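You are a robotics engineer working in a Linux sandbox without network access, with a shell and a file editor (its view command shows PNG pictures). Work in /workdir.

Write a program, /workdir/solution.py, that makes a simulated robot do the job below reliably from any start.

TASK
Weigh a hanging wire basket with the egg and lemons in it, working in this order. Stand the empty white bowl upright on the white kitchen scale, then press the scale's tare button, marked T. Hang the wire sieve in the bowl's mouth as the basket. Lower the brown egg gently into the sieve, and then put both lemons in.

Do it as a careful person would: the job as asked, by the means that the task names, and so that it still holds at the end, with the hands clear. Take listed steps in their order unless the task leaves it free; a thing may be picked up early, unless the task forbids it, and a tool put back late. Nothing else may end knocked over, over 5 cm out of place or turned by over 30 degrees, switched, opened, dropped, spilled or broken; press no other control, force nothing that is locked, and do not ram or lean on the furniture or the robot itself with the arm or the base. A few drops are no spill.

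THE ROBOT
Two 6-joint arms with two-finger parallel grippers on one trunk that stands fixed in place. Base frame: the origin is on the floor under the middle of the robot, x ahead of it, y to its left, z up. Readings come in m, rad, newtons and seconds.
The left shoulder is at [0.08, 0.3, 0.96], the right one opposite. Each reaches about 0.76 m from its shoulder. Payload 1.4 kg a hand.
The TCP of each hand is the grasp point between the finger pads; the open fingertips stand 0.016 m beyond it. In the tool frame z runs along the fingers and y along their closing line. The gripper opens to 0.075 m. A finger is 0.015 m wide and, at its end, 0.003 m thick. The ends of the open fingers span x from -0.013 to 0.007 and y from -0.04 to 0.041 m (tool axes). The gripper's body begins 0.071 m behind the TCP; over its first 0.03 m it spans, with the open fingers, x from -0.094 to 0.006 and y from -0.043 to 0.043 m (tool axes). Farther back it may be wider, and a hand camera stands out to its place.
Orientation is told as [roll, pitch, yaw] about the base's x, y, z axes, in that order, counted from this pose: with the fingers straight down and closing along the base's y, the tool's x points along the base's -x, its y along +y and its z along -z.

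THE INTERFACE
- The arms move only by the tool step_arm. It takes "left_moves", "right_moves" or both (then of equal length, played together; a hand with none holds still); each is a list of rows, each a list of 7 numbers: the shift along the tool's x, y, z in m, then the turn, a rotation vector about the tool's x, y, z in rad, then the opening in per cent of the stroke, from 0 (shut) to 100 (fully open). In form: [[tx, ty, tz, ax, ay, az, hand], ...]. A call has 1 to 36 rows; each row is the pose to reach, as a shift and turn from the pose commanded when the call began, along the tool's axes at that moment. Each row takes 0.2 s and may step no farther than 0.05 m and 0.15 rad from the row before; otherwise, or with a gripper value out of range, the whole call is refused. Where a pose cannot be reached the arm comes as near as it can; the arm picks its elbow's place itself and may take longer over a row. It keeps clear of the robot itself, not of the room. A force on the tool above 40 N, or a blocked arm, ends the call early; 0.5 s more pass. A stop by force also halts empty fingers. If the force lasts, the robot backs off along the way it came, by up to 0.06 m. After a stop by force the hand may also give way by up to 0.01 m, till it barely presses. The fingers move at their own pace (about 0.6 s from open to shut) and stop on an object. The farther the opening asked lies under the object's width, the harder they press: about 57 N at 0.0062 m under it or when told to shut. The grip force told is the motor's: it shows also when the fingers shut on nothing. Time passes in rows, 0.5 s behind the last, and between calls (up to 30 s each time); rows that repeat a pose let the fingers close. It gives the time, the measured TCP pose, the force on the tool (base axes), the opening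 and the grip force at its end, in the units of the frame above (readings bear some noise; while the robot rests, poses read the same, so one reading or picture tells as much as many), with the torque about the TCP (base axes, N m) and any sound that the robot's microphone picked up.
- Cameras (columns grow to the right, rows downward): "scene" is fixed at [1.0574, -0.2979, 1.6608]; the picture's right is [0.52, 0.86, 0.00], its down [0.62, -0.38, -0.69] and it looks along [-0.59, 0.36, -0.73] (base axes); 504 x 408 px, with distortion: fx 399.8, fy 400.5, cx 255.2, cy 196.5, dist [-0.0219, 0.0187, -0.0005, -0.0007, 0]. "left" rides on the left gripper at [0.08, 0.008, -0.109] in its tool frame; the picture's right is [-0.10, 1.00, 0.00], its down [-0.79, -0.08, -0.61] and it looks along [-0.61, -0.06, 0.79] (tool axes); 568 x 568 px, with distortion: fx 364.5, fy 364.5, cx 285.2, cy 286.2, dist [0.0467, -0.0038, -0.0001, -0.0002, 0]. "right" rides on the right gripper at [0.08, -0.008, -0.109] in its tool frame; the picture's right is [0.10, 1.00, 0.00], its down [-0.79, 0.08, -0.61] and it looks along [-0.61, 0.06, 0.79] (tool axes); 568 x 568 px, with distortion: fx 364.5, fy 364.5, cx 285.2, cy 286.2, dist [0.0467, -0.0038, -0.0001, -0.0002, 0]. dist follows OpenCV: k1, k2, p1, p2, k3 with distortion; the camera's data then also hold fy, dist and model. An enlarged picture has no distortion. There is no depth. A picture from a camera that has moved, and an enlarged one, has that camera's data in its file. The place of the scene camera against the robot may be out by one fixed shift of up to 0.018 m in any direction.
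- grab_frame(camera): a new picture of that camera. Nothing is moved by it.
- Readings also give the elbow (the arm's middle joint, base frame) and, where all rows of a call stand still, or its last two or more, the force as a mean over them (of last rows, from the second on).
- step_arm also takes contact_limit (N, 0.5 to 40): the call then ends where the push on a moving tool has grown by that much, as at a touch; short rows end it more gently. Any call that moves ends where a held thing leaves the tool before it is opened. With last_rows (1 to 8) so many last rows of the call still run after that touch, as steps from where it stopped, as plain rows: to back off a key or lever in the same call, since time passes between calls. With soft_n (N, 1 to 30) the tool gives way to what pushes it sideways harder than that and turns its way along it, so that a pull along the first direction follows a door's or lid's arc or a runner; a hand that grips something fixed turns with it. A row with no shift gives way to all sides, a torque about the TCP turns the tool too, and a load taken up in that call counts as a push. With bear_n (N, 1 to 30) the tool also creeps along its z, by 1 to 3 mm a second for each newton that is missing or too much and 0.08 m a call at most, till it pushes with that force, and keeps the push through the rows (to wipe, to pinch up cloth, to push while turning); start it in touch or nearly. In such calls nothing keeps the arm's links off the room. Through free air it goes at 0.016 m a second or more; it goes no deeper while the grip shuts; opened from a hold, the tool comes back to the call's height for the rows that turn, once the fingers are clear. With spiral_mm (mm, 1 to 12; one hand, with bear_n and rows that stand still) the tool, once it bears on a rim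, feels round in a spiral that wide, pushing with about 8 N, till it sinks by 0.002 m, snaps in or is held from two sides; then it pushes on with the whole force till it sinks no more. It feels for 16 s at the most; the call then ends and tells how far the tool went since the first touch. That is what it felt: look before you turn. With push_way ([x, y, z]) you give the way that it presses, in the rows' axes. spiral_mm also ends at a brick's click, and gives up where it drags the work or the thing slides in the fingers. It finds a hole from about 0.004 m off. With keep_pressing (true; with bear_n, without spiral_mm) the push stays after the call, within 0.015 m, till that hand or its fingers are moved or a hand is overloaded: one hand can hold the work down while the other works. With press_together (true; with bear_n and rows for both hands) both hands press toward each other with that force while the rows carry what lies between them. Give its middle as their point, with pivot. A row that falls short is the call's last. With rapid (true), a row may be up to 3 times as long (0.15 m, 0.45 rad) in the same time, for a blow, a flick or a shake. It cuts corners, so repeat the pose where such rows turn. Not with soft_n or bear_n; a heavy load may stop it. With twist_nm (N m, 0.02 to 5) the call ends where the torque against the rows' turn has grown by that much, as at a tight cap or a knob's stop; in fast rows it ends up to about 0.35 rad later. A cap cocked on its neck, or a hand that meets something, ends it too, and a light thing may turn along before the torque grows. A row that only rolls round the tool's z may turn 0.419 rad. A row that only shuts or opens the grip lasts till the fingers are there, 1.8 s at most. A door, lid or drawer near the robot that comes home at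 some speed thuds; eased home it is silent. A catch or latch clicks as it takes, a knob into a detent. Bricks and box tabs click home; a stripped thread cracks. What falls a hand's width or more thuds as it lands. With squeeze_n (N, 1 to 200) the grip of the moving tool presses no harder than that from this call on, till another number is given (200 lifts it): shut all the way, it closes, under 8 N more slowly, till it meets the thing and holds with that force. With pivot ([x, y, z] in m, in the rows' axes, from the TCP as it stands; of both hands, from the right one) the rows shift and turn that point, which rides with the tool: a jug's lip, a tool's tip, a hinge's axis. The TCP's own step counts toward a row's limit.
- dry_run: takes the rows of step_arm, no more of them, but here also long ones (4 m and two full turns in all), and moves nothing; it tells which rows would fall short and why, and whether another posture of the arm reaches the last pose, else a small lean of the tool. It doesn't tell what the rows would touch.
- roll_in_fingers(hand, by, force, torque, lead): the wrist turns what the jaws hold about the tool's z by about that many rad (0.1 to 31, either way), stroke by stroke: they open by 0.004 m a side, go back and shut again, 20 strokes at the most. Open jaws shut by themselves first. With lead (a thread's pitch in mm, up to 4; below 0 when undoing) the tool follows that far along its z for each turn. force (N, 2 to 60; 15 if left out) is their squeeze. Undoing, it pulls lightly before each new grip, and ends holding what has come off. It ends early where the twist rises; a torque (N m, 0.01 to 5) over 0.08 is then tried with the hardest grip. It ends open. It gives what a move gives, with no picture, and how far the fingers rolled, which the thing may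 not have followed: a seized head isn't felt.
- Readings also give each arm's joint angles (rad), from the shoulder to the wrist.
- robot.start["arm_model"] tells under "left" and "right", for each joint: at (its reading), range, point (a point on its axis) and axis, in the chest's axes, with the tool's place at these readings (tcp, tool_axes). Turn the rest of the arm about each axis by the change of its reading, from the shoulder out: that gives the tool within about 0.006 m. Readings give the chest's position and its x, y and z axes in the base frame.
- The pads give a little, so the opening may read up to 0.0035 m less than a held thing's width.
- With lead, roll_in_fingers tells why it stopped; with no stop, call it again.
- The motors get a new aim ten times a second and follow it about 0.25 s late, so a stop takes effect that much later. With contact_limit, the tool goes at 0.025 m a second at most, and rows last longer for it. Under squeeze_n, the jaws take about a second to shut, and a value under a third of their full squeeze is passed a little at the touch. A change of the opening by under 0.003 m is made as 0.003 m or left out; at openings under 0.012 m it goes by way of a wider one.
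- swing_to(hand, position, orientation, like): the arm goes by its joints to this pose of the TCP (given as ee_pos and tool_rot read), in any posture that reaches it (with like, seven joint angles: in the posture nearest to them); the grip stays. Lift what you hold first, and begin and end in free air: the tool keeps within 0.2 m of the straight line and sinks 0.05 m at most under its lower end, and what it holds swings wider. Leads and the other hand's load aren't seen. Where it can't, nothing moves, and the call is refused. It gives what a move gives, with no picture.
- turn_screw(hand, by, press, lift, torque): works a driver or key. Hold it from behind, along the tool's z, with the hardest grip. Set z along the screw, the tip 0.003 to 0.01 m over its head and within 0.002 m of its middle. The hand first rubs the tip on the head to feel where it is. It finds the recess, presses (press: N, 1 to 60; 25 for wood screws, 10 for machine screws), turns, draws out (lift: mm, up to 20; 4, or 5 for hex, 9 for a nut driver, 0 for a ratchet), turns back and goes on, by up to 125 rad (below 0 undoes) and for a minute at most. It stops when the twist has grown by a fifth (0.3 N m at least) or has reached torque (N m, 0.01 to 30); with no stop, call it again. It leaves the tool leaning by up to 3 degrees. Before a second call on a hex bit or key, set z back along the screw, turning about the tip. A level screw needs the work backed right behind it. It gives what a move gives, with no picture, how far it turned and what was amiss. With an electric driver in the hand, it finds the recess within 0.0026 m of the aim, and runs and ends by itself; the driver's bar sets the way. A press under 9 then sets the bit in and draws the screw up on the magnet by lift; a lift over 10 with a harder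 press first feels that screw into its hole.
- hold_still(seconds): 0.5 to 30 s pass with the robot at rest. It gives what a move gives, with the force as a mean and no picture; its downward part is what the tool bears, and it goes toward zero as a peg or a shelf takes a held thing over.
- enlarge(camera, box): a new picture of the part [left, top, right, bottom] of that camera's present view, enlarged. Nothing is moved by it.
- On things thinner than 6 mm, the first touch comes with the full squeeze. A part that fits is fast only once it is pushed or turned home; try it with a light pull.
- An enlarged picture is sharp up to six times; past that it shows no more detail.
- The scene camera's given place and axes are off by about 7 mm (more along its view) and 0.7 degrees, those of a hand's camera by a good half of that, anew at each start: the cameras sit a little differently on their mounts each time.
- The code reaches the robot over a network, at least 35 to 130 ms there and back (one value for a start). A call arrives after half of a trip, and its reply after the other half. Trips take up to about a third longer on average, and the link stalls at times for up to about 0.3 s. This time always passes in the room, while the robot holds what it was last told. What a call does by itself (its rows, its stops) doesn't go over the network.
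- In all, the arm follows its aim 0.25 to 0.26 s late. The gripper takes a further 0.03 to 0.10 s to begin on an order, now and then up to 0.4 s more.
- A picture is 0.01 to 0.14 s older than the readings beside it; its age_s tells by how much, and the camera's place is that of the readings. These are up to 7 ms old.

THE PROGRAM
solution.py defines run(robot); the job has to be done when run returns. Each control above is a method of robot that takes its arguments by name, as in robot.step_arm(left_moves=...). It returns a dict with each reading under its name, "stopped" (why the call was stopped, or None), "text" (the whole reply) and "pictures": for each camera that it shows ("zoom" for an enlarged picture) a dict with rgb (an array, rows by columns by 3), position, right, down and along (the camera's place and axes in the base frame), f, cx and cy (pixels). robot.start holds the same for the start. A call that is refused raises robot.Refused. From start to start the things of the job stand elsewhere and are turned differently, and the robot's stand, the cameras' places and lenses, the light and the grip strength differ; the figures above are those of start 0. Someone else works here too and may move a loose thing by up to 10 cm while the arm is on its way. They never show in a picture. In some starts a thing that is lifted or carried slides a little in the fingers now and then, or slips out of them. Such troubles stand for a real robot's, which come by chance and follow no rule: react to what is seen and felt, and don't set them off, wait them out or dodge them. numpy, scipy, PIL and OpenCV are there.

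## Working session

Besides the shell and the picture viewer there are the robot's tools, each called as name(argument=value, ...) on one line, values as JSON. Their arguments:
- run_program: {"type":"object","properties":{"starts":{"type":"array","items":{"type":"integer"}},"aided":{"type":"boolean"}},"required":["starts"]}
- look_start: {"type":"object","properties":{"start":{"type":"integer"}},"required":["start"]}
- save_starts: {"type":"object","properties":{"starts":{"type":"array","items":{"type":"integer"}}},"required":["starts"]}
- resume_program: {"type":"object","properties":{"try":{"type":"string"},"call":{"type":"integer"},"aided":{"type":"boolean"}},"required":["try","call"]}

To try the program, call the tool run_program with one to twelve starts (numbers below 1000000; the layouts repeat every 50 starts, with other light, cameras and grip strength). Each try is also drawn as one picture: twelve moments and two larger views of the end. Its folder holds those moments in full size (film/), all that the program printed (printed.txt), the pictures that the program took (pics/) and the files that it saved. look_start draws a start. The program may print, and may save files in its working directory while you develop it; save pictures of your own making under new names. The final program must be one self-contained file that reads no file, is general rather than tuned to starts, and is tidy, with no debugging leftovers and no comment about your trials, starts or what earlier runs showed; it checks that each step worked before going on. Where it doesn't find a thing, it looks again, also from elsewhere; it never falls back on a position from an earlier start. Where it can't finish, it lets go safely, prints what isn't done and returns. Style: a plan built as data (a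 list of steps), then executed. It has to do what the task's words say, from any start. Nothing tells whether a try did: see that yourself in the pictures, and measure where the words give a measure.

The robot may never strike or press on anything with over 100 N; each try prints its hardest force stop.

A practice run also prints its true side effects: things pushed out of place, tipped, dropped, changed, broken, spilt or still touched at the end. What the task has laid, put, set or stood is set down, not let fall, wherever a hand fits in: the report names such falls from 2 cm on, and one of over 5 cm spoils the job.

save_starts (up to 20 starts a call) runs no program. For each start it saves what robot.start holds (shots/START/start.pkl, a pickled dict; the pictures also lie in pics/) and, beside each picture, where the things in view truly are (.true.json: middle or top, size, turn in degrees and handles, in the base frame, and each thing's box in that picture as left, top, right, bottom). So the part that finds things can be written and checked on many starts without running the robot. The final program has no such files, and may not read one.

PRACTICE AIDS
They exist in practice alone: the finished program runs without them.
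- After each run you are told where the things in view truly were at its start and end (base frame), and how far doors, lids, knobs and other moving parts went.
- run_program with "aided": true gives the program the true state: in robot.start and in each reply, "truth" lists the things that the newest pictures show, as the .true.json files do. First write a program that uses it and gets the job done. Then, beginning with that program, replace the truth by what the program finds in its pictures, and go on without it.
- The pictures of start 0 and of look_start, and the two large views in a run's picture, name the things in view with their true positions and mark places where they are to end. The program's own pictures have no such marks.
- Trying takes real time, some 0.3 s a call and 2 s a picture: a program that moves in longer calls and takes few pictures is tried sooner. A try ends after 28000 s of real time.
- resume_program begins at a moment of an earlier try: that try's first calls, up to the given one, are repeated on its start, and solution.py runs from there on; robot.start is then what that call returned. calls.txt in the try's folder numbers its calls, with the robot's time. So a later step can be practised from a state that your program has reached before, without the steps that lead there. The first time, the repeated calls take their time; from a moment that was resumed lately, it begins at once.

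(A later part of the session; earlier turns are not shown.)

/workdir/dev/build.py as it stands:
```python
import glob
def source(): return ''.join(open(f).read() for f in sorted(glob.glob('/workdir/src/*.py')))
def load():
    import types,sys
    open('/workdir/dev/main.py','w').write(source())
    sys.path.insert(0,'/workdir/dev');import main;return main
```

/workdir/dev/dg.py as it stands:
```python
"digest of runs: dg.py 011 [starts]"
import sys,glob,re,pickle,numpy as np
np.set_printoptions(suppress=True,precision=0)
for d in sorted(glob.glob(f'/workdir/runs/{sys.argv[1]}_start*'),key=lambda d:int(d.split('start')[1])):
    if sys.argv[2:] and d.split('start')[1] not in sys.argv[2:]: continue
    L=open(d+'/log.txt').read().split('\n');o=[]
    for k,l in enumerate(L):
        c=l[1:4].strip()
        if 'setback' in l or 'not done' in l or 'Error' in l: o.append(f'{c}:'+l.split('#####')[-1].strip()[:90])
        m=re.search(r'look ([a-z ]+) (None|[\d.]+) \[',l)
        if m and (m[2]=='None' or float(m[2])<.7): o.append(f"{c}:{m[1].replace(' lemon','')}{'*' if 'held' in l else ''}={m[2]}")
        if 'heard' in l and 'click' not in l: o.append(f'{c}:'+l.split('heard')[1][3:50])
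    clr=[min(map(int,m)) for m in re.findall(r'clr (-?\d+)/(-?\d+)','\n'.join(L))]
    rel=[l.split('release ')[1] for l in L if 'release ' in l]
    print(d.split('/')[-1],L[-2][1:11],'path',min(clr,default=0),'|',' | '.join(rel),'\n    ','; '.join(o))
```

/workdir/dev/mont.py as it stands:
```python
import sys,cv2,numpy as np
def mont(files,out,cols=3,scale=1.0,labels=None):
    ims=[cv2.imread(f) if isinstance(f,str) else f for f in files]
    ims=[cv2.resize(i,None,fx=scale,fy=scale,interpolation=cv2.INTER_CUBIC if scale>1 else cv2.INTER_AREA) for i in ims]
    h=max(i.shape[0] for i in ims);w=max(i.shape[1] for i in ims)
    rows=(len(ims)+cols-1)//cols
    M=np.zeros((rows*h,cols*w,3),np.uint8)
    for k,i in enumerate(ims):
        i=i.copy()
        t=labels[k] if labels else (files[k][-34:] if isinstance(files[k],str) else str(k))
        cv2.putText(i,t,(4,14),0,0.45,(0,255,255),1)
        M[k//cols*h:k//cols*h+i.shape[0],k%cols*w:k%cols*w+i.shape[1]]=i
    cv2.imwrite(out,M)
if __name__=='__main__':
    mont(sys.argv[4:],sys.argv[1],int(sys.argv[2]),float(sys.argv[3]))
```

run_program(starts=[209,101,203,212,262,266,268,252], aided=true)

```text
start 209: the program ran to its end; ended at 457 s after 263 calls; force stops 0; side effects: none; picture: runs/020_start209/film.png
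truly, at the start (base frame, m): cereal bowl middle [0.63, 0.11, 0.934], turned -180.0 degrees; kitchen scale pan top [0.628, -0.09, 0.918], turned -90.0 degrees; kitchen scale tare button middle [0.524, -0.145, 0.919], slid to -0.0 (shut 0.0, open 0.002); sieve middle [0.65, -0.29, 0.946], turned -180.0 degrees; egg middle [0.47, -0.24, 0.92], turned -22.0 degrees; lemon middle [0.442, -0.061, 0.928]; lemon middle [0.467, 0.293, 0.929]; kitchen scale middle [0.61, -0.09, 0.909], turned -90.0 degrees; top baking unit drawer middle [0.634, -0.438, 0.771], slid to 0.0 (shut 0.0, open 0.475); glass mixing bowl middle [0.55, -0.61, 0.959], turned -90.0 degrees; second baking unit drawer middle [0.634, -0.438, 0.629], slid to 0.0 (shut 0.0, open 0.475); biscuit dough middle [0.75, 0.25, 0.912]
truly, at the end (base frame, m): cereal bowl middle [0.616, -0.095, 0.952], turned -171.0 degrees; kitchen scale tare button middle [0.524, -0.145, 0.919], slid to -0.0 (shut 0.0, open 0.002); sieve middle [0.554, -0.116, 1.009], turned -162.0 degrees; egg middle [0.614, -0.071, 0.981], turned -83.0 degrees; lemon middle [0.654, -0.089, 1.013]; lemon middle [0.601, -0.122, 0.99]; glass mixing bowl middle [0.55, -0.61, 0.959], turned -90.0 degrees
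truly, parts that move: kitchen scale tare button slides from 0 (shut) to 2 (open) mm: -0 at the start, -0 to 2 on the way, -0 at the end; top baking unit drawer slides from 0 (shut) to 475 (open) mm: 0 at the start, 0 to 0 on the way, 0 at the end; second baking unit drawer slides from 0 (shut) to 475 (open) mm: 0 at the start, 0 to 0 on the way, 0 at the end; right baking cupboard door turns from 0 (shut) to 108 (open) degrees: 0 at the start, 0 to 0 on the way, 0 at the end
bring the empty hands above the things
find the things
stand the bowl on the scale
press the tare button
hang the sieve in the bowl
lower the egg into the sieve
put the first lemon in
put the second lemon in
draw back and look the result over
all done

start 101: the program ran to its end; ended at 487 s after 248 calls; force stops 0; side effects: none; picture: runs/020_start101/film.png
truly, at the start (base frame, m): cereal bowl middle [0.53, 0.21, 0.934], turned -180.0 degrees; kitchen scale pan top [0.528, 0.01, 0.918], turned -90.0 degrees; kitchen scale tare button middle [0.424, -0.045, 0.919], slid to -0.0 (shut 0.0, open 0.002); sieve middle [0.55, -0.19, 0.946], turned -180.0 degrees; egg middle [0.37, -0.14, 0.92], turned -22.0 degrees; lemon middle [0.35, 0.176, 0.928]; lemon middle [0.39, 0.258, 0.929]; glass mixing bowl middle [0.45, -0.51, 0.959], turned -90.0 degrees; biscuit dough middle [0.65, 0.35, 0.912]; kitchen scale middle [0.51, 0.01, 0.909], turned -90.0 degrees; whisk middle [0.639, -0.502, 0.922], turned 62.0 degrees; top baking unit drawer middle [0.534, -0.338, 0.771], slid to 0.0 (shut 0.0, open 0.475); pastry brush middle [0.7, 0.21, 0.906], turned -2.0 degrees
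truly, at the end (base frame, m): cereal bowl middle [0.532, 0.008, 0.952], turned 177.0 degrees; kitchen scale pan top [0.528, 0.01, 0.918], turned -90.0 degrees; kitchen scale tare button middle [0.424, -0.045, 0.919], slid to -0.0 (shut 0.0, open 0.002); sieve middle [0.467, 0.001, 1.009], turned -174.0 degrees; egg middle [0.562, 0.022, 0.983], turned -58.0 degrees; lemon middle [0.523, 0.041, 1.002]; lemon middle [0.532, -0.02, 0.991]; glass mixing bowl middle [0.45, -0.51, 0.959], turned -90.0 degrees; biscuit dough middle [0.65, 0.35, 0.912]; whisk middle [0.639, -0.502, 0.922], turned 62.0 degrees
truly, parts that move: kitchen scale tare button slides from 0 (shut) to 2 (open) mm: -0 at the start, -0 to 2 on the way, -0 at the end; top baking unit drawer slides from 0 (shut) to 475 (open) mm: 0 at the start, 0 to 0 on the way, 0 at the end; right baking cupboard door turns from 0 (shut) to 108 (open) degrees: 0 at the start, 0 to 0 on the way, 0 at the end
find the things
stand the bowl on the scale
press the tare button
hang the sieve in the bowl
lower the egg into the sieve
put the first lemon in
put the second lemon in
draw back and look the result over
all done

start 203: the program ran to its end; ended at 411 s after 239 calls; force stops 0; side effects: none; picture: runs/020_start203/film.png
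truly, at the start (base frame, m): cereal bowl middle [0.63, 0.21, 0.934], turned -180.0 degrees; kitchen scale pan top [0.628, 0.01, 0.918], turned -90.0 degrees; kitchen scale tare button middle [0.524, -0.045, 0.919], slid to -0.0 (shut 0.0, open 0.002); sieve middle [0.65, -0.19, 0.946], turned -180.0 degrees; egg middle [0.47, -0.14, 0.92], turned -22.0 degrees; lemon middle [0.437, 0.035, 0.928]; lemon middle [0.505, 0.245, 0.929]; glass mixing bowl middle [0.55, -0.51, 0.959], turned -90.0 degrees; top baking unit drawer middle [0.634, -0.338, 0.771], slid to 0.0 (shut 0.0, open 0.475); right baking cupboard door middle [0.436, 0.184, 0.506], turned to 0.0 degrees (shut 0.0, open 108.0); second baking unit drawer middle [0.634, -0.338, 0.629], slid to 0.0 (shut 0.0, open 0.475); kitchen scale middle [0.61, 0.01, 0.909], turned -90.0 degrees; biscuit dough middle [0.75, 0.35, 0.912]
truly, at the end (base frame, m): cereal bowl middle [0.615, 0.01, 0.952], turned 148.0 degrees; kitchen scale pan top [0.628, 0.01, 0.918], turned -90.0 degrees; kitchen scale tare button middle [0.524, -0.045, 0.919], slid to -0.0 (shut 0.0, open 0.002); sieve middle [0.553, -0.012, 1.009], turned -161.0 degrees; egg middle [0.638, 0.029, 0.982], turned -10.0 degrees; lemon middle [0.617, -0.021, 0.99]; lemon middle [0.595, 0.031, 1.006]; glass mixing bowl middle [0.55, -0.51, 0.959], turned -90.0 degrees
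truly, parts that move: kitchen scale tare button slides from 0 (shut) to 2 (open) mm: -0 at the start, -0 to 0.8 on the way, -0 at the end; top baking unit drawer slides from 0 (shut) to 475 (open) mm: 0 at the start, 0 to 0 on the way, 0 at the end; right baking cupboard door turns from 0 (shut) to 108 (open) degrees: 0 at the start, 0 to 0 on the way, 0 at the end; second baking unit drawer slides from 0 (shut) to 475 (open) mm: 0 at the start, 0 to 0 on the way, 0 at the end
bring the empty hands above the things
find the things
stand the bowl on the scale
press the tare button
hang the sieve in the bowl
lower the egg into the sieve
put the first lemon in
put the second lemon in
draw back and look the result over
all done

start 212: the program ran to its end; ended at 422 s after 257 calls; force stops 0; side effects: none; picture: runs/020_start212/film.png
truly, at the start (base frame, m): cereal bowl middle [0.63, 0.21, 0.934], turned -180.0 degrees; kitchen scale pan top [0.628, 0.01, 0.918], turned -90.0 degrees; kitchen scale tare button middle [0.524, -0.045, 0.919], slid to -0.0 (shut 0.0, open 0.002); sieve middle [0.65, -0.19, 0.946], turned -180.0 degrees; egg middle [0.47, -0.14, 0.92], turned -22.0 degrees; lemon middle [0.433, 0.117, 0.928]; lemon middle [0.476, 0.27, 0.929]; glass mixing bowl middle [0.55, -0.51, 0.959], turned -90.0 degrees; top baking unit drawer middle [0.634, -0.338, 0.771], slid to 0.0 (shut 0.0, open 0.475); second baking unit drawer middle [0.634, -0.338, 0.629], slid to 0.0 (shut 0.0, open 0.475); right baking cupboard door middle [0.436, 0.184, 0.506], turned to 0.0 degrees (shut 0.0, open 108.0); kitchen scale middle [0.61, 0.01, 0.909], turned -90.0 degrees
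truly, at the end (base frame, m): cereal bowl middle [0.614, 0.012, 0.952], turned 150.0 degrees; kitchen scale tare button middle [0.524, -0.045, 0.919], slid to -0.0 (shut 0.0, open 0.002); sieve middle [0.55, 0.003, 1.006], turned -173.0 degrees; egg middle [0.65, 0.012, 0.984], turned 8.0 degrees; lemon middle [0.609, 0.047, 0.993]; lemon middle [0.6, -0.016, 0.989]; glass mixing bowl middle [0.55, -0.51, 0.959], turned -90.0 degrees
truly, parts that move: kitchen scale tare button slides from 0 (shut) to 2 (open) mm: -0 at the start, -0 to 1.4 on the way, -0 at the end; top baking unit drawer slides from 0 (shut) to 475 (open) mm: 0 at the start, 0 to 0 on the way, 0 at the end; second baking unit drawer slides from 0 (shut) to 475 (open) mm: 0 at the start, 0 to 0 on the way, 0 at the end; right baking cupboard door turns from 0 (shut) to 108 (open) degrees: 0 at the start, 0 to 0 on the way, 0 at the end
bring the empty hands above the things
find the things
stand the bowl on the scale
setback: the bowl has moved
bring the empty hands above the things
stand the bowl on the scale
press the tare button
hang the sieve in the bowl
lower the egg into the sieve
put the first lemon in
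put the second lemon in
draw back and look the result over
all done

start 262: the program ran to its end; ended at 435 s after 248 calls; force stops 0; side effects: none; picture: runs/020_start262/film.png
truly, at the start (base frame, m): cereal bowl middle [0.63, 0.21, 0.934], turned -180.0 degrees; kitchen scale pan top [0.628, 0.01, 0.918], turned -90.0 degrees; kitchen scale tare button middle [0.524, -0.045, 0.919], slid to -0.0 (shut 0.0, open 0.002); sieve middle [0.65, -0.19, 0.946], turned -180.0 degrees; egg middle [0.47, -0.14, 0.92], turned -22.0 degrees; lemon middle [0.433, 0.117, 0.928]; lemon middle [0.476, 0.27, 0.929]; glass mixing bowl middle [0.55, -0.51, 0.959], turned -90.0 degrees; top baking unit drawer middle [0.634, -0.338, 0.771], slid to 0.0 (shut 0.0, open 0.475); second baking unit drawer middle [0.634, -0.338, 0.629], slid to 0.0 (shut 0.0, open 0.475); right baking cupboard door middle [0.436, 0.184, 0.506], turned to 0.0 degrees (shut 0.0, open 108.0); kitchen scale middle [0.61, 0.01, 0.909], turned -90.0 degrees
truly, at the end (base frame, m): cereal bowl middle [0.617, 0.006, 0.952], turned 180.0 degrees; kitchen scale tare button middle [0.524, -0.045, 0.919], slid to -0.0 (shut 0.0, open 0.002); sieve middle [0.556, -0.016, 1.008], turned -162.0 degrees; egg middle [0.641, 0.022, 0.983], turned -96.0 degrees; lemon middle [0.616, -0.026, 0.99]; lemon middle [0.6, 0.034, 1.004]; glass mixing bowl middle [0.55, -0.51, 0.959], turned -90.0 degrees
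truly, parts that move: kitchen scale tare button slides from 0 (shut) to 2 (open) mm: -0 at the start, -0 to 1.5 on the way, -0 at the end; top baking unit drawer slides from 0 (shut) to 475 (open) mm: 0 at the start, 0 to 0 on the way, 0 at the end; second baking unit drawer slides from 0 (shut) to 475 (open) mm: 0 at the start, 0 to 0 on the way, 0 at the end; right baking cupboard door turns from 0 (shut) to 108 (open) degrees: 0 at the start, 0 to 0 on the way, 0 at the end
bring the empty hands above the things
find the things
stand the bowl on the scale
press the tare button
hang the sieve in the bowl
lower the egg into the sieve
put the first lemon in
put the second lemon in
draw back and look the result over
all done

start 266: the program ran to its end; ended at 418 s after 251 calls; force stops 0; side effects: none; picture: runs/020_start266/film.png
truly, at the start (base frame, m): cereal bowl middle [0.602, 0.235, 0.934], turned 90.0 degrees; kitchen scale pan top [0.628, 0.01, 0.918], turned -90.0 degrees; kitchen scale tare button middle [0.524, -0.045, 0.919], slid to -0.0 (shut 0.0, open 0.002); sieve middle [0.65, -0.19, 0.946], turned -180.0 degrees; egg middle [0.47, -0.14, 0.92], turned -22.0 degrees; lemon middle [0.425, 0.058, 0.928]; lemon middle [0.463, 0.296, 0.929]; glass mixing bowl middle [0.55, -0.51, 0.959], turned -90.0 degrees; top baking unit drawer middle [0.634, -0.338, 0.771], slid to 0.0 (shut 0.0, open 0.475); right baking cupboard door middle [0.436, 0.184, 0.506], turned to 0.0 degrees (shut 0.0, open 108.0); second baking unit drawer middle [0.634, -0.338, 0.629], slid to 0.0 (shut 0.0, open 0.475); kitchen scale middle [0.61, 0.01, 0.909], turned -90.0 degrees; biscuit dough middle [0.75, 0.35, 0.912]
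truly, at the end (base frame, m): cereal bowl middle [0.614, 0.007, 0.952], turned 81.0 degrees; kitchen scale pan top [0.628, 0.01, 0.918], turned -90.0 degrees; kitchen scale tare button middle [0.524, -0.045, 0.919], slid to -0.0 (shut 0.0, open 0.002); sieve middle [0.55, -0.007, 1.01], turned -168.0 degrees; egg middle [0.647, 0.013, 0.982], turned -20.0 degrees; lemon middle [0.609, -0.024, 0.99]; lemon middle [0.606, 0.038, 0.998]; glass mixing bowl middle [0.55, -0.51, 0.959], turned -90.0 degrees
truly, parts that move: kitchen scale tare button slides from 0 (shut) to 2 (open) mm: -0 at the start, -0 to 2 on the way, -0 at the end; top baking unit drawer slides from 0 (shut) to 475 (open) mm: 0 at the start, 0 to 0 on the way, 0 at the end; right baking cupboard door turns from 0 (shut) to 108 (open) degrees: 0 at the start, 0 to 0 on the way, 0 at the end; second baking unit drawer slides from 0 (shut) to 475 (open) mm: 0 at the start, 0 to 0 on the way, 0 at the end
bring the empty hands above the things
find the things
stand the bowl on the scale
setback: the bowl has moved
bring the empty hands above the things
stand the bowl on the scale
press the tare button
hang the sieve in the bowl
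lower the egg into the sieve
put the first lemon in
put the second lemon in
draw back and look the result over
all done

start 268: the program ran to its end; ended at 426 s after 249 calls; force stops 0; side effects: none; picture: runs/020_start268/film.png
truly, at the start (base frame, m): cereal bowl middle [0.63, 0.21, 0.934], turned -180.0 degrees; kitchen scale pan top [0.628, 0.01, 0.918], turned -90.0 degrees; kitchen scale tare button middle [0.524, -0.045, 0.919], slid to -0.0 (shut 0.0, open 0.002); sieve middle [0.65, -0.19, 0.946], turned -180.0 degrees; egg middle [0.47, -0.14, 0.92], turned -22.0 degrees; lemon middle [0.443, 0.056, 0.928]; lemon middle [0.491, 0.223, 0.929]; glass mixing bowl middle [0.55, -0.51, 0.959], turned -90.0 degrees; top baking unit drawer middle [0.634, -0.338, 0.771], slid to 0.0 (shut 0.0, open 0.475); right baking cupboard door middle [0.436, 0.184, 0.506], turned to 0.0 degrees (shut 0.0, open 108.0); second baking unit drawer middle [0.634, -0.338, 0.629], slid to 0.0 (shut 0.0, open 0.475); kitchen scale middle [0.61, 0.01, 0.909], turned -90.0 degrees; biscuit dough middle [0.75, 0.35, 0.912]
truly, at the end (base frame, m): cereal bowl middle [0.615, 0.009, 0.952], turned 149.0 degrees; kitchen scale tare button middle [0.524, -0.045, 0.919], slid to -0.0 (shut 0.0, open 0.002); sieve middle [0.552, -0.008, 1.009], turned -165.0 degrees; egg middle [0.645, 0.021, 0.982], turned -89.0 degrees; lemon middle [0.596, 0.035, 0.99]; lemon middle [0.624, -0.022, 0.992]; glass mixing bowl middle [0.55, -0.51, 0.959], turned -90.0 degrees
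truly, parts that move: kitchen scale tare button slides from 0 (shut) to 2 (open) mm: -0 at the start, -0 to 2 on the way, -0 at the end; top baking unit drawer slides from 0 (shut) to 475 (open) mm: 0 at the start, 0 to 0 on the way, 0 at the end; right baking cupboard door turns from 0 (shut) to 108 (open) degrees: 0 at the start, 0 to 0 on the way, 0 at the end; second baking unit drawer slides from 0 (shut) to 475 (open) mm: 0 at the start, 0 to 0 on the way, 0 at the end
bring the empty hands above the things
find the things
stand the bowl on the scale
press the tare button
hang the sieve in the bowl
lower the egg into the sieve
put the first lemon in
put the second lemon in
draw back and look the result over
all done

start 252: the program ran to its end; ended at 656 s after 283 calls; force stops 0; side effects: none; picture: runs/020_start252/film.png
truly, at the start (base frame, m): cereal bowl middle [0.58, 0.16, 0.934], turned -180.0 degrees; kitchen scale pan top [0.578, -0.04, 0.918], turned -90.0 degrees; kitchen scale tare button middle [0.474, -0.095, 0.919], slid to -0.0 (shut 0.0, open 0.002); sieve middle [0.6, -0.24, 0.946], turned -180.0 degrees; egg middle [0.42, -0.19, 0.92], turned -22.0 degrees; lemon middle [0.446, 0.118, 0.928]; lemon middle [0.405, 0.223, 0.929]; top baking unit drawer middle [0.584, -0.388, 0.771], slid to 0.0 (shut 0.0, open 0.475); glass mixing bowl middle [0.5, -0.56, 0.959], turned -90.0 degrees; kitchen scale middle [0.56, -0.04, 0.909], turned -90.0 degrees; second baking unit drawer middle [0.584, -0.388, 0.629], slid to 0.0 (shut 0.0, open 0.475); biscuit dough middle [0.7, 0.3, 0.912]; left baking cupboard door middle [0.386, 0.572, 0.506], turned to 0.0 degrees (shut 0.0, open 108.0)
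truly, at the end (base frame, m): cereal bowl middle [0.577, -0.046, 0.952], turned -180.0 degrees; kitchen scale tare button middle [0.474, -0.095, 0.919], slid to -0.0 (shut 0.0, open 0.002); sieve middle [0.512, -0.051, 1.009], turned -176.0 degrees; egg middle [0.601, -0.029, 0.982], turned -73.0 degrees; lemon middle [0.583, -0.076, 0.99]; lemon middle [0.545, -0.024, 0.999]; glass mixing bowl middle [0.5, -0.56, 0.959], turned -90.0 degrees; top baking unit drawer middle [0.584, -0.388, 0.771], slid to 0.0 (shut 0.0, open 0.475)
truly, parts that move: kitchen scale tare button slides from 0 (shut) to 2 (open) mm: -0 at the start, -0 to 2 on the way, -0 at the end; top baking unit drawer slides from 0 (shut) to 475 (open) mm: 0 at the start, 0 to 0 on the way, 0 at the end; second baking unit drawer slides from 0 (shut) to 475 (open) mm: 0 at the start, 0 to 0 on the way, 0 at the end; left baking cupboard door turns from 0 (shut) to 108 (open) degrees: 0 at the start, 0 to 0 on the way, 0 at the end; right baking cupboard door turns from 0 (shut) to 108 (open) degrees: 0 at the start, 0 to 0 on the way, 0 at the end
bring the empty hands above the things
find the things
stand the bowl on the scale
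press the tare button
hang the sieve in the bowl
lower the egg into the sieve
put the first lemon in
put the second lemon in
draw back and look the result over
all done
```

```bash
cd /workdir && python3 dev/dg.py 020 | cut -c1-260 | head -120; grep -n "sieve" runs/020_start252/log.txt | cut -c1-260 | head -30
```

```text
020_start101 247 486.9] path 11 | bow d2,0 c31 | sie d0,0 c69 | egg d2,-6 c5 | fir d6,-14 c6 | sec d8,-31 c7 
     9:sieve=0.58; 13:sieve=0.68; 15:sieve=0.41; 17:sieve=0.48; 22:sieve=0.57; 24:sieve=0.29; 168:egg*=None
020_start203 238 410.2] path 7 | bow d1,-0 c29 | sie d0,-1 c72 | egg d5,-7 c3 | fir d23,-33 c9 | sec d12,-27 c6 
     155:egg*=None; 219:second*=0.56; 221:egg=None; 235:egg=None
020_start209 262 457.1] path -9 | bow d5,-1 c45 | sie d2,-1 c68 | egg d4,-3 c3 | fir d29,-38 c8 | sec d15,-40 c7 
     17:sieve=0.41; 19:sieve=0.53; 23:sieve=0.54; 65:bowl*=0.39; 171:egg*=None; 204:first*=None; 236:second*=0.65
020_start212 256 421.3] path 14 | bow d2,-0 c31 | sie d6,1 c69 | egg d5,-2 c4 | fir d25,-34 c9 | sec d13,-36 c4 
     45:setback: the bowl has moved; 173:egg*=None
020_start252 282 656.1] path -15 | bow d6,-0 c32 | sie d0,-3 c68 | egg d3,-4 c4 | fir d8,-32 c6 | sec d22,-35 c7 
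     17:sieve=0.61; 23:sieve=0.67; 27:sieve=0.58; 29:sieve=0.47; 34:sieve=0.48; 34:sieve=None; 39:sieve=0.35; 47:sieve=0.58; 51:sieve=0.38; 192:egg*=None; 220:first*=0.56; 220:egg=None; 222:first*=None; 265:second*=0.62; 275:second=0.62; 279:first=0.24
020_start262 247 434.8] path -2 | bow d3,0 c31 | sie d2,2 c53 | egg d11,-2 c3 | fir d9,-41 c7 | sec d9,-26 c5 
     95:sieve=0.64; 159:egg*=None; 196:first*=None
020_start266 250 417.6] path 31 | bow d2,0 c32 | sie d2,-3 c71 | egg d11,-4 c3 | fir d23,-35 c10 | sec d13,-33 c7 
     44:setback: the bowl has moved; 147:egg=None; 234:egg=0.18
020_start268 248 425.7] path -22 | bow d0,-0 c31 | sie d7,-1 c70 | egg d3,-8 c3 | fir d30,-25 c6 | sec d8,-35 c7 
     156:egg*=None; 234:second*=None
17:[ 17  22.9] look sieve 0.61 [s16:1.00/0.56/0.7 s16:1.00/0.61/2.4 s17:1.00/0.46/1.2 s17:1.00/0.59/0.8 s17:1.00/0.34/2.9 s17:1.00/0.39/1.6 s17:1.00/0.40/2.0 s17:1.00/0.29/2.1 s17:1.00/0.36/2.0 s17:1.00/0.33/2.3 s17:1.00/0.35/4.4 s17:1.00/0.47/3.5] at [ 682.  
19:[ 21  51.9] look sieve 0.72 [r19:0.90/0.31/1.2 r19:0.89/0.29/1.4 s20:1.00/0.53/1.1 s20:1.00/0.55/1.1 s21:1.00/0.72/2.4 s21:1.00/0.38/7.9 s21:1.00/0.16/19.9 s21:1.00/0.36/16.4 s21:1.00/0.30/9.3 s21:0.94/0.27/64.8 s21:1.00/0.45/1.0 s21:1.00/0.50/1.7 s21:0.95/
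20:[ 23  51.9] look sieve 0.67 [s22:0.47/0.67/0.4 s22:0.57/0.53/1.2 s23:0.65/0.64/1.3 s23:1.00/0.23/2.2 s23:0.93/0.29/2.4 s23:0.65/0.51/1.3 s23:0.48/0.57/0.1 s23:0.93/0.25/2.6 s23:0.71/0.56/4.9 s23:1.00/0.34/4.6 s23:0.93/0.23/5.2 s23:0.57/0.48/4.6 s23:0.88/0.2
22:[ 27  69.8] look sieve 0.58 [r25:0.92/0.06/0.5 r25:0.92/0.17/1.1 s26:1.00/0.53/0.7 s26:1.00/0.58/0.8 s27:1.00/0.50/28.5 s27:1.00/0.53/0.5 s27:1.00/0.44/31.2 s27:1.00/0.42/42.3 s27:1.00/0.52/4.3 s27:1.00/0.37/30.7 s27:1.00/0.53/10.7 s27:1.00/0.54/31.8 s27:1.
23:[ 29  69.8] look sieve 0.47 [s28:1.00/0.47/0.9 s28:0.97/0.38/0.7 s29:1.00/0.40/0.5 s29:1.00/0.47/1.7 s29:1.00/0.41/1.7 s29:1.00/0.24/0.6 s29:1.00/0.24/1.6 s29:1.00/0.39/1.8 s29:1.00/0.37/5.5 s29:1.00/0.24/3.5 s29:1.00/0.27/3.1 s29:1.00/0.43/4.1 s29:1.00/0.4
26:[ 34 103.2] look sieve 0.48 [s33:0.62/0.28/0.4 s33:0.58/0.40/0.4 l32:0.85/0.39/0.2 l32:0.88/0.48/1.3 s34:0.63/0.34/0.4 s34:0.93/0.23/1.4 s34:0.60/0.41/0.3 s34:0.72/0.16/3.2 s34:0.73/0.21/3.2 s34:0.98/0.20/1.7 s34:0.70/0.39/3.8 s34:0.93/0.23/2.8 s34:0.78/0.3
27:[ 34 103.2] look sieve None [] at [398. 156. 904.] yaw 102 tilt 14.0 err [-186.   323.9   -4.2]
29:[ 39 124.4] look sieve 0.35 [s38:0.49/0.35/0.4 s38:0.48/0.35/0.7 l37:0.59/0.23/0.4 l37:0.64/0.24/0.4 s39:0.94/0.32/1.8 s39:0.89/0.22/1.6 s39:0.95/0.15/2.2 s39:0.93/0.29/1.9 s39:1.00/0.22/1.9 s39:1.00/0.23/1.3 s39:0.79/0.33/5.2 s39:0.98/0.16/4.9 s39:1.00/0.1
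33:[ 47 165.9] look sieve 0.58 [s46:0.62/0.00/0.3 s46:0.67/0.40/0.9 s47:0.65/0.45/2.6 s47:0.78/0.31/0.7 s47:0.94/0.34/1.8 s47:0.65/0.39/2.4 s47:0.95/0.35/1.7 s47:0.94/0.25/2.2 s47:0.81/0.58/6.2 s47:0.86/0.41/5.1 s47:0.68/0.31/3.7 s47:0.83/0.51/6.5 s47:0.94/0.2
35:[ 51 195.4] look sieve 0.38 [r49:0.95/0.14/0.3 r49:0.92/0.16/1.4 s50:1.00/0.38/1.3 s50:1.00/0.37/1.1 s51:0.94/0.41/44.2 s51:1.00/0.40/45.3 s51:1.00/0.44/66.1 s51:1.00/0.32/45.9 s51:1.00/0.40/86.6 s51:0.93/0.35/45.5 s51:0.93/0.39/48.1 s51:1.00/0.40/45.6 s51:
36:[ 53 195.4] look sieve 0.93 [s52:1.00/0.38/0.7 s52:1.00/0.40/0.7 s53:1.00/0.93/0.5 s53:1.00/0.44/0.5 s53:1.00/0.18/1.9 s53:1.00/0.11/1.5 s53:1.00/0.11/0.7 s53:1.00/0.61/1.5 s53:1.00/0.57/3.3 s53:1.00/0.40/3.9 s53:1.00/0.38/5.8 s53:1.00/0.30/4.0 s53:1.00/0.3
37:[ 53 195.4] find sieve [] at [ 676.7 -248.7  900.1] yaw 1 tilt 6.5 err [  8.4 -10.3   1.2]
116:[133 360.8] ##### hang the sieve in the bowl
118:[135 363.8] plan grasp sieve left 10618.7 tilt 68
119:[135 363.8] plan grasp sieve right 4.7 tilt 47
122:[139 374.0] look sieve 0.87 [s139:0.96/0.80/0.8 r138:0.74/0.87/1.6] at [ 671.1 -244.9  900.2] yaw 0 tilt 6.6 err [ 2.8 -6.   1.1]
123:[139 374.0] plan grasp sieve right 4.7 tilt 46
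126:[143 378.6] look sieve 0.91 [s143:0.82/0.82/0.9 r142:0.63/0.90/1.2 r142:0.63/0.91/1.1] at [ 671.  -245.6  900. ] yaw 0 tilt 6.7 err [ 2.6 -6.7  0.9]
129:[147 381.4] look sieve 0.9 [s147:0.65/0.89/1.0 r146:0.62/0.90/1.2] at [ 670.8 -246.1  900. ] yaw 0 tilt 6.7 err [ 2.3 -7.2  0.8]
133:[152 387.5] look sieve 0.97 [s152:0.72/0.86/1.0 r151:0.41/0.97/0.8 r151:0.41/0.97/0.9] at [ 664.  -247.   917.1] yaw 0 tilt 4.6 err [ 1.4 -8.6  1.5] held [-56.7  -3.5 153.1] [  -0.  -139.2   -2.3]
134:[152 387.5] plan delivery sieve 0.1 tilt 41 rel [ 0.1  0.  36. ]
136:[155 395.1] look sieve 0.97 [s155:0.78/0.92/0.9 r154:0.39/0.97/0.2 r154:0.36/0.82/1.4 r154:0.37/0.96/1.9] at [ 576.7  -55.6 1084.3] yaw 5 tilt 5.5 err [ 3.6 -4.6  1.8] held [-55.9  -3.4 152.2] [  -0.4 -139.3   -2.9]
138:[155 395.1] plan delivery sieve 0.1 tilt 41 rel [ 0.1  0.  36. ]
141:[159 399.8] look sieve 1.0 [s159:0.69/0.87/0.5 r158:0.37/1.00/0.3 r158:0.37/0.79/0.9 r158:0.36/0.96/1.1] at [577.6 -54.2 979.1] yaw 4 tilt 1.1 err [ 3.  -5.5  1.5] held [-54.6  -3.1 151.8] [  -0.4 -139.    -2.7]
149:[168 417.8] look sieve 0.96 [s168:1.00/0.94/0.1 r167:0.61/0.87/0.6 r167:0.57/0.96/0.6 r167:0.57/0.96/2.1] at [577.1 -52.2 957.4] yaw 4 tilt 1.5 err [ 1.8 -7.   0.7]
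151:[168 417.8] ##### lower the egg into the sieve
176:[188 463.3] look sieve 0.87 [r187:0.27/0.96/0.9 s188:0.86/0.87/1.2] at [577.4 -51.8 957.3] yaw 4 tilt 1.5 err [ 2.1 -6.5  0.6]
190:[201 490.6] look sieve 1.0 [r201:0.76/1.00/1.2] at [577.  -52.  957.6] yaw 4 tilt 1.4 err [ 1.7 -6.5  1. ]
215:[220 536.5] look sieve 0.9 [l220:0.50/0.90/2.0] at [576.5 -52.1 958.8] yaw 4 tilt 1.2 err [ 1.5 -6.2  2.5]
228:[231 558.4] look sieve 1.0 [l231:0.75/0.91/0.9] at [576.4 -52.2 958.6] yaw 4 tilt 1.1 err [ 1.4 -6.1  2.3]
```

```bash
cd /workdir && sed -n 1,37p runs/020_start252/log.txt | sed -e 's/\[s[0-9].*\] at/ at/' -e 's/\[[lr][0-9].*\] at/ at/' | cut -c1-200; grep -h "clr -\|/-[0-9]" runs/020_start*/log.txt | cut -c1-200; cd dev;  python3 shots.py 020_start252 3 1 17 19 21 23 25 53
```

```text
[  0   0.0] ##### bring the empty hands above the things
[  1   1.5]   fingers left 75 F [-0.6 -0.4  1.1] w 75.0 g 0.1 moved [-0.  -0.2  0. ]
[  2   3.1]   slide left by [ 0.1 -0.1 40. ] 0deg -> off [-1.7 -0.3 -4.1] 0.8 F [-1.1  0.6 -1.5] w 75.0 g 0.1
[  3   5.6]   slide left by [  0.    0.  145.2] 18deg -> off [ 0.1 -0.3  0.9] 0.4 F [2.7 1.9 2.2] w 75.0 g 0.0
[  4   7.0]   fingers left 75 F [ 1.4 -0.1  0. ] w 75.0 g 0.1 moved [-0.3 -0.   0.5]
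[  5   8.4]   fingers right 75 F [-0.1  0.   0.3] w 75.0 g 0.1 moved [0. 0. 0.]
[  6  10.1]   slide right by [-0.3 -0.3 40. ] 0deg -> off [-2.4  0.4 -4.4] 0.7 F [-0.4  0.1 -1.8] w 75.0 g 0.0
[  7  12.3]   slide right by [  0.   0. 146.] 18deg -> off [2.5 0.5 0.3] 0.2 F [-2.5 -1.  -5.2] w 75.0 g 0.0
[  8  13.7]   fingers right 75 F [ 0.1 -0.6 -2.3] w 75.0 g 0.2 moved [-0.1 -0.3  0.7]
[  8  13.7] ##### find the things
[  9  20.9]   travel left to [  39.1  538.3 1093.4] tilt 37 off [0.5 2.9 5.2] 0.8 clr 59/99 F [-0.7  0.8  0.5] w 75.0 g 0.2
[ 10  22.9]   travel right to [ 284.8 -381.8 1093.4] tilt 37 off [-2.7  1.7  1.5] 0.6 clr 39/99 F [ 1.7 -1.9  4.1] w 75.0 g 0.1
[ 12  22.9] look scale 0.97  at [563. -54. 900.] yaw 1 tilt 0.2 err [  3. -14.  -0.]
[ 12  22.9] find scale [] at [563. -54. 900.] yaw 1 tilt 0.2 err [  3. -14.  -0.]
[ 14  22.9] look bowl 1.0  at [577.8 151.5 900.1] yaw -0 tilt 0.2 err [-2.2 -8.5  0.1]
[ 14  22.9] find bowl [] at [577.8 151.5 900.1] yaw -0 tilt 0.2 err [-2.2 -8.5  0.1]
[ 17  22.9] look sieve 0.61  at [ 682.  -242.2  903.7] yaw 7 tilt 11.8 err [ 10.4 -12.3  -1.6]
[ 18  51.9]   travel right to [ 537.6 -281.6 1083. ] tilt 25 off [-0.8 -7.3  4.7] 1.4 clr 68/99 F [ 1.1 -0.3  0.2] w 75.0 g 0.0
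[ 21  51.9] look sieve 0.72  at [ 682.  -242.2  903.7] yaw 7 tilt 11.8 err [ 10.4 -12.3  -1.6]
[ 23  51.9] look sieve 0.67  at [ 453.4 -444.5  900. ] yaw 147 tilt 6.1 err [ -90.  -242.1    1.6]
[ 24  69.8]   travel right to [ 446.7 -481.6 1089.4] tilt 23 off [ 6.9  2.1 -4. ] 1.1 clr 72/99 F [ 4.4 -1.   2.1] w 75.0 g 0.0
[ 27  69.8] look sieve 0.58  at [ 453.4 -444.5  900. ] yaw 147 tilt 6.1 err [ -90.  -242.1    1.6]
[ 29  69.8] look sieve 0.47  at [648. 290. 900.] yaw -155 tilt 6.5 err [109.9 558.9   1.1]
[ 30  94.3]   travel right to [ 284.8 -381.8 1093.4] tilt 37 off [-3.1  0.1  1.2] 0.4 clr 48/99 F [ 2.7 -1.4  0.6] w 75.0 g 0.0
[ 31 103.2]   travel left to [ 599.5  285.2 1089.3] tilt 37 off [-4.7 -0.9  1.8] 0.2 clr 86/99 F [-8.2 -0.4 -5.1] w 75.0 g 0.2
[ 34 103.2] look sieve 0.48  at [648. 290. 900.] yaw -155 tilt 6.5 err [109.9 558.9   1.1]
[ 34 103.2] look sieve None [] at [398. 156. 904.] yaw 102 tilt 14.0 err [-186.   323.9   -4.2]
[ 36 124.4]   travel left to [ 377.7  128.5 1085.9] tilt 20 off [ 6.3 -0.3 -3.2] 0.9 clr 59/99 F [-0.2  0.1 -1.6] w 75.0 g 0.0
[ 39 124.4] look sieve 0.35  at [398. 156. 904.] yaw 102 tilt 14.0 err [-186.   323.9   -4.2]
[ 41 146.4]   travel left to [  39.1  538.3 1093.4] tilt 37 off [4.9 4.2 1.7] 1.3 clr 62/99 F [1.7 1.9 2.7] w 75.0 g 0.0
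[ 42 150.3]   travel right to [ 367.2 -264.7 1099.9] tilt 22 off [ 0.3 -2.4  1.6] 0.9 clr 40/99 F [-4.2 -0.7 -4.9] w 75.0 g 0.1
[ 44 165.9]   travel right to [ 556.2 -275.2 1094.1] tilt 29 off [-1.8  0.9  2.8] 0.3 clr 45/99 F [-6.1 -1.1 -3.3] w 75.0 g 0.0
[ 47 165.9] look sieve 0.58  at [ 725.6 -418.5  904. ] yaw 126 tilt 13.7 err [ 168.4 -238.4   -3.8]
[ 48 195.4]   travel right to [ 600.7 -487.7 1097.9] tilt 44 off [ 0.6  3.4 -1.4] 0.6 clr 53/99 F [-10.8   3.2  -7.7] w 75.0 g 0.1
[ 51 195.4] look sieve 0.38  at [ 725.6 -418.5  904. ] yaw 126 tilt 13.7 err [ 168.4 -238.4   -3.8]
[ 53 195.4] look sieve 0.93  at [ 676.7 -248.7  900.1] yaw 1 tilt 6.5 err [  8.4 -10.3   1.2]
[ 53 195.4] find sieve [] at [ 676.7 -248.7  900.1] yaw 1 tilt 6.5 err [  8.4 -10.3   1.2]
[128 230.8]   travel right to [ 472.4 -147.4 1139.8] tilt 40 off [-8.8 -4.1  5.4] 1.8 clr 94/-9 F [ -6.6  -3.3 -10. ] w 25.7 g 49.6
[153 395.1]   travel right to [ 434.   -64.  1139.9] tilt 44 off [-5.3 -3.7  9.7] 2.7 clr 83/-15 F [ -6.8  -6.7 -10.5] w 25.5 g 57.6
[117 214.6]   travel right to [ 508.5  -39.1 1110.1] tilt 49 off [-6.7 -3.  18.6] 2.0 clr 74/-2 F [-3.  -3.3 -3.7] w 25.5 g 55.1
[117 189.8]   travel right to [ 470.5  -22.  1133. ] tilt 49 off [-7.6 -6.2 12.8] 3.0 clr 61/-22 F [-4.9 -3.8 -5.3] w 25.4 g 50.7
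```

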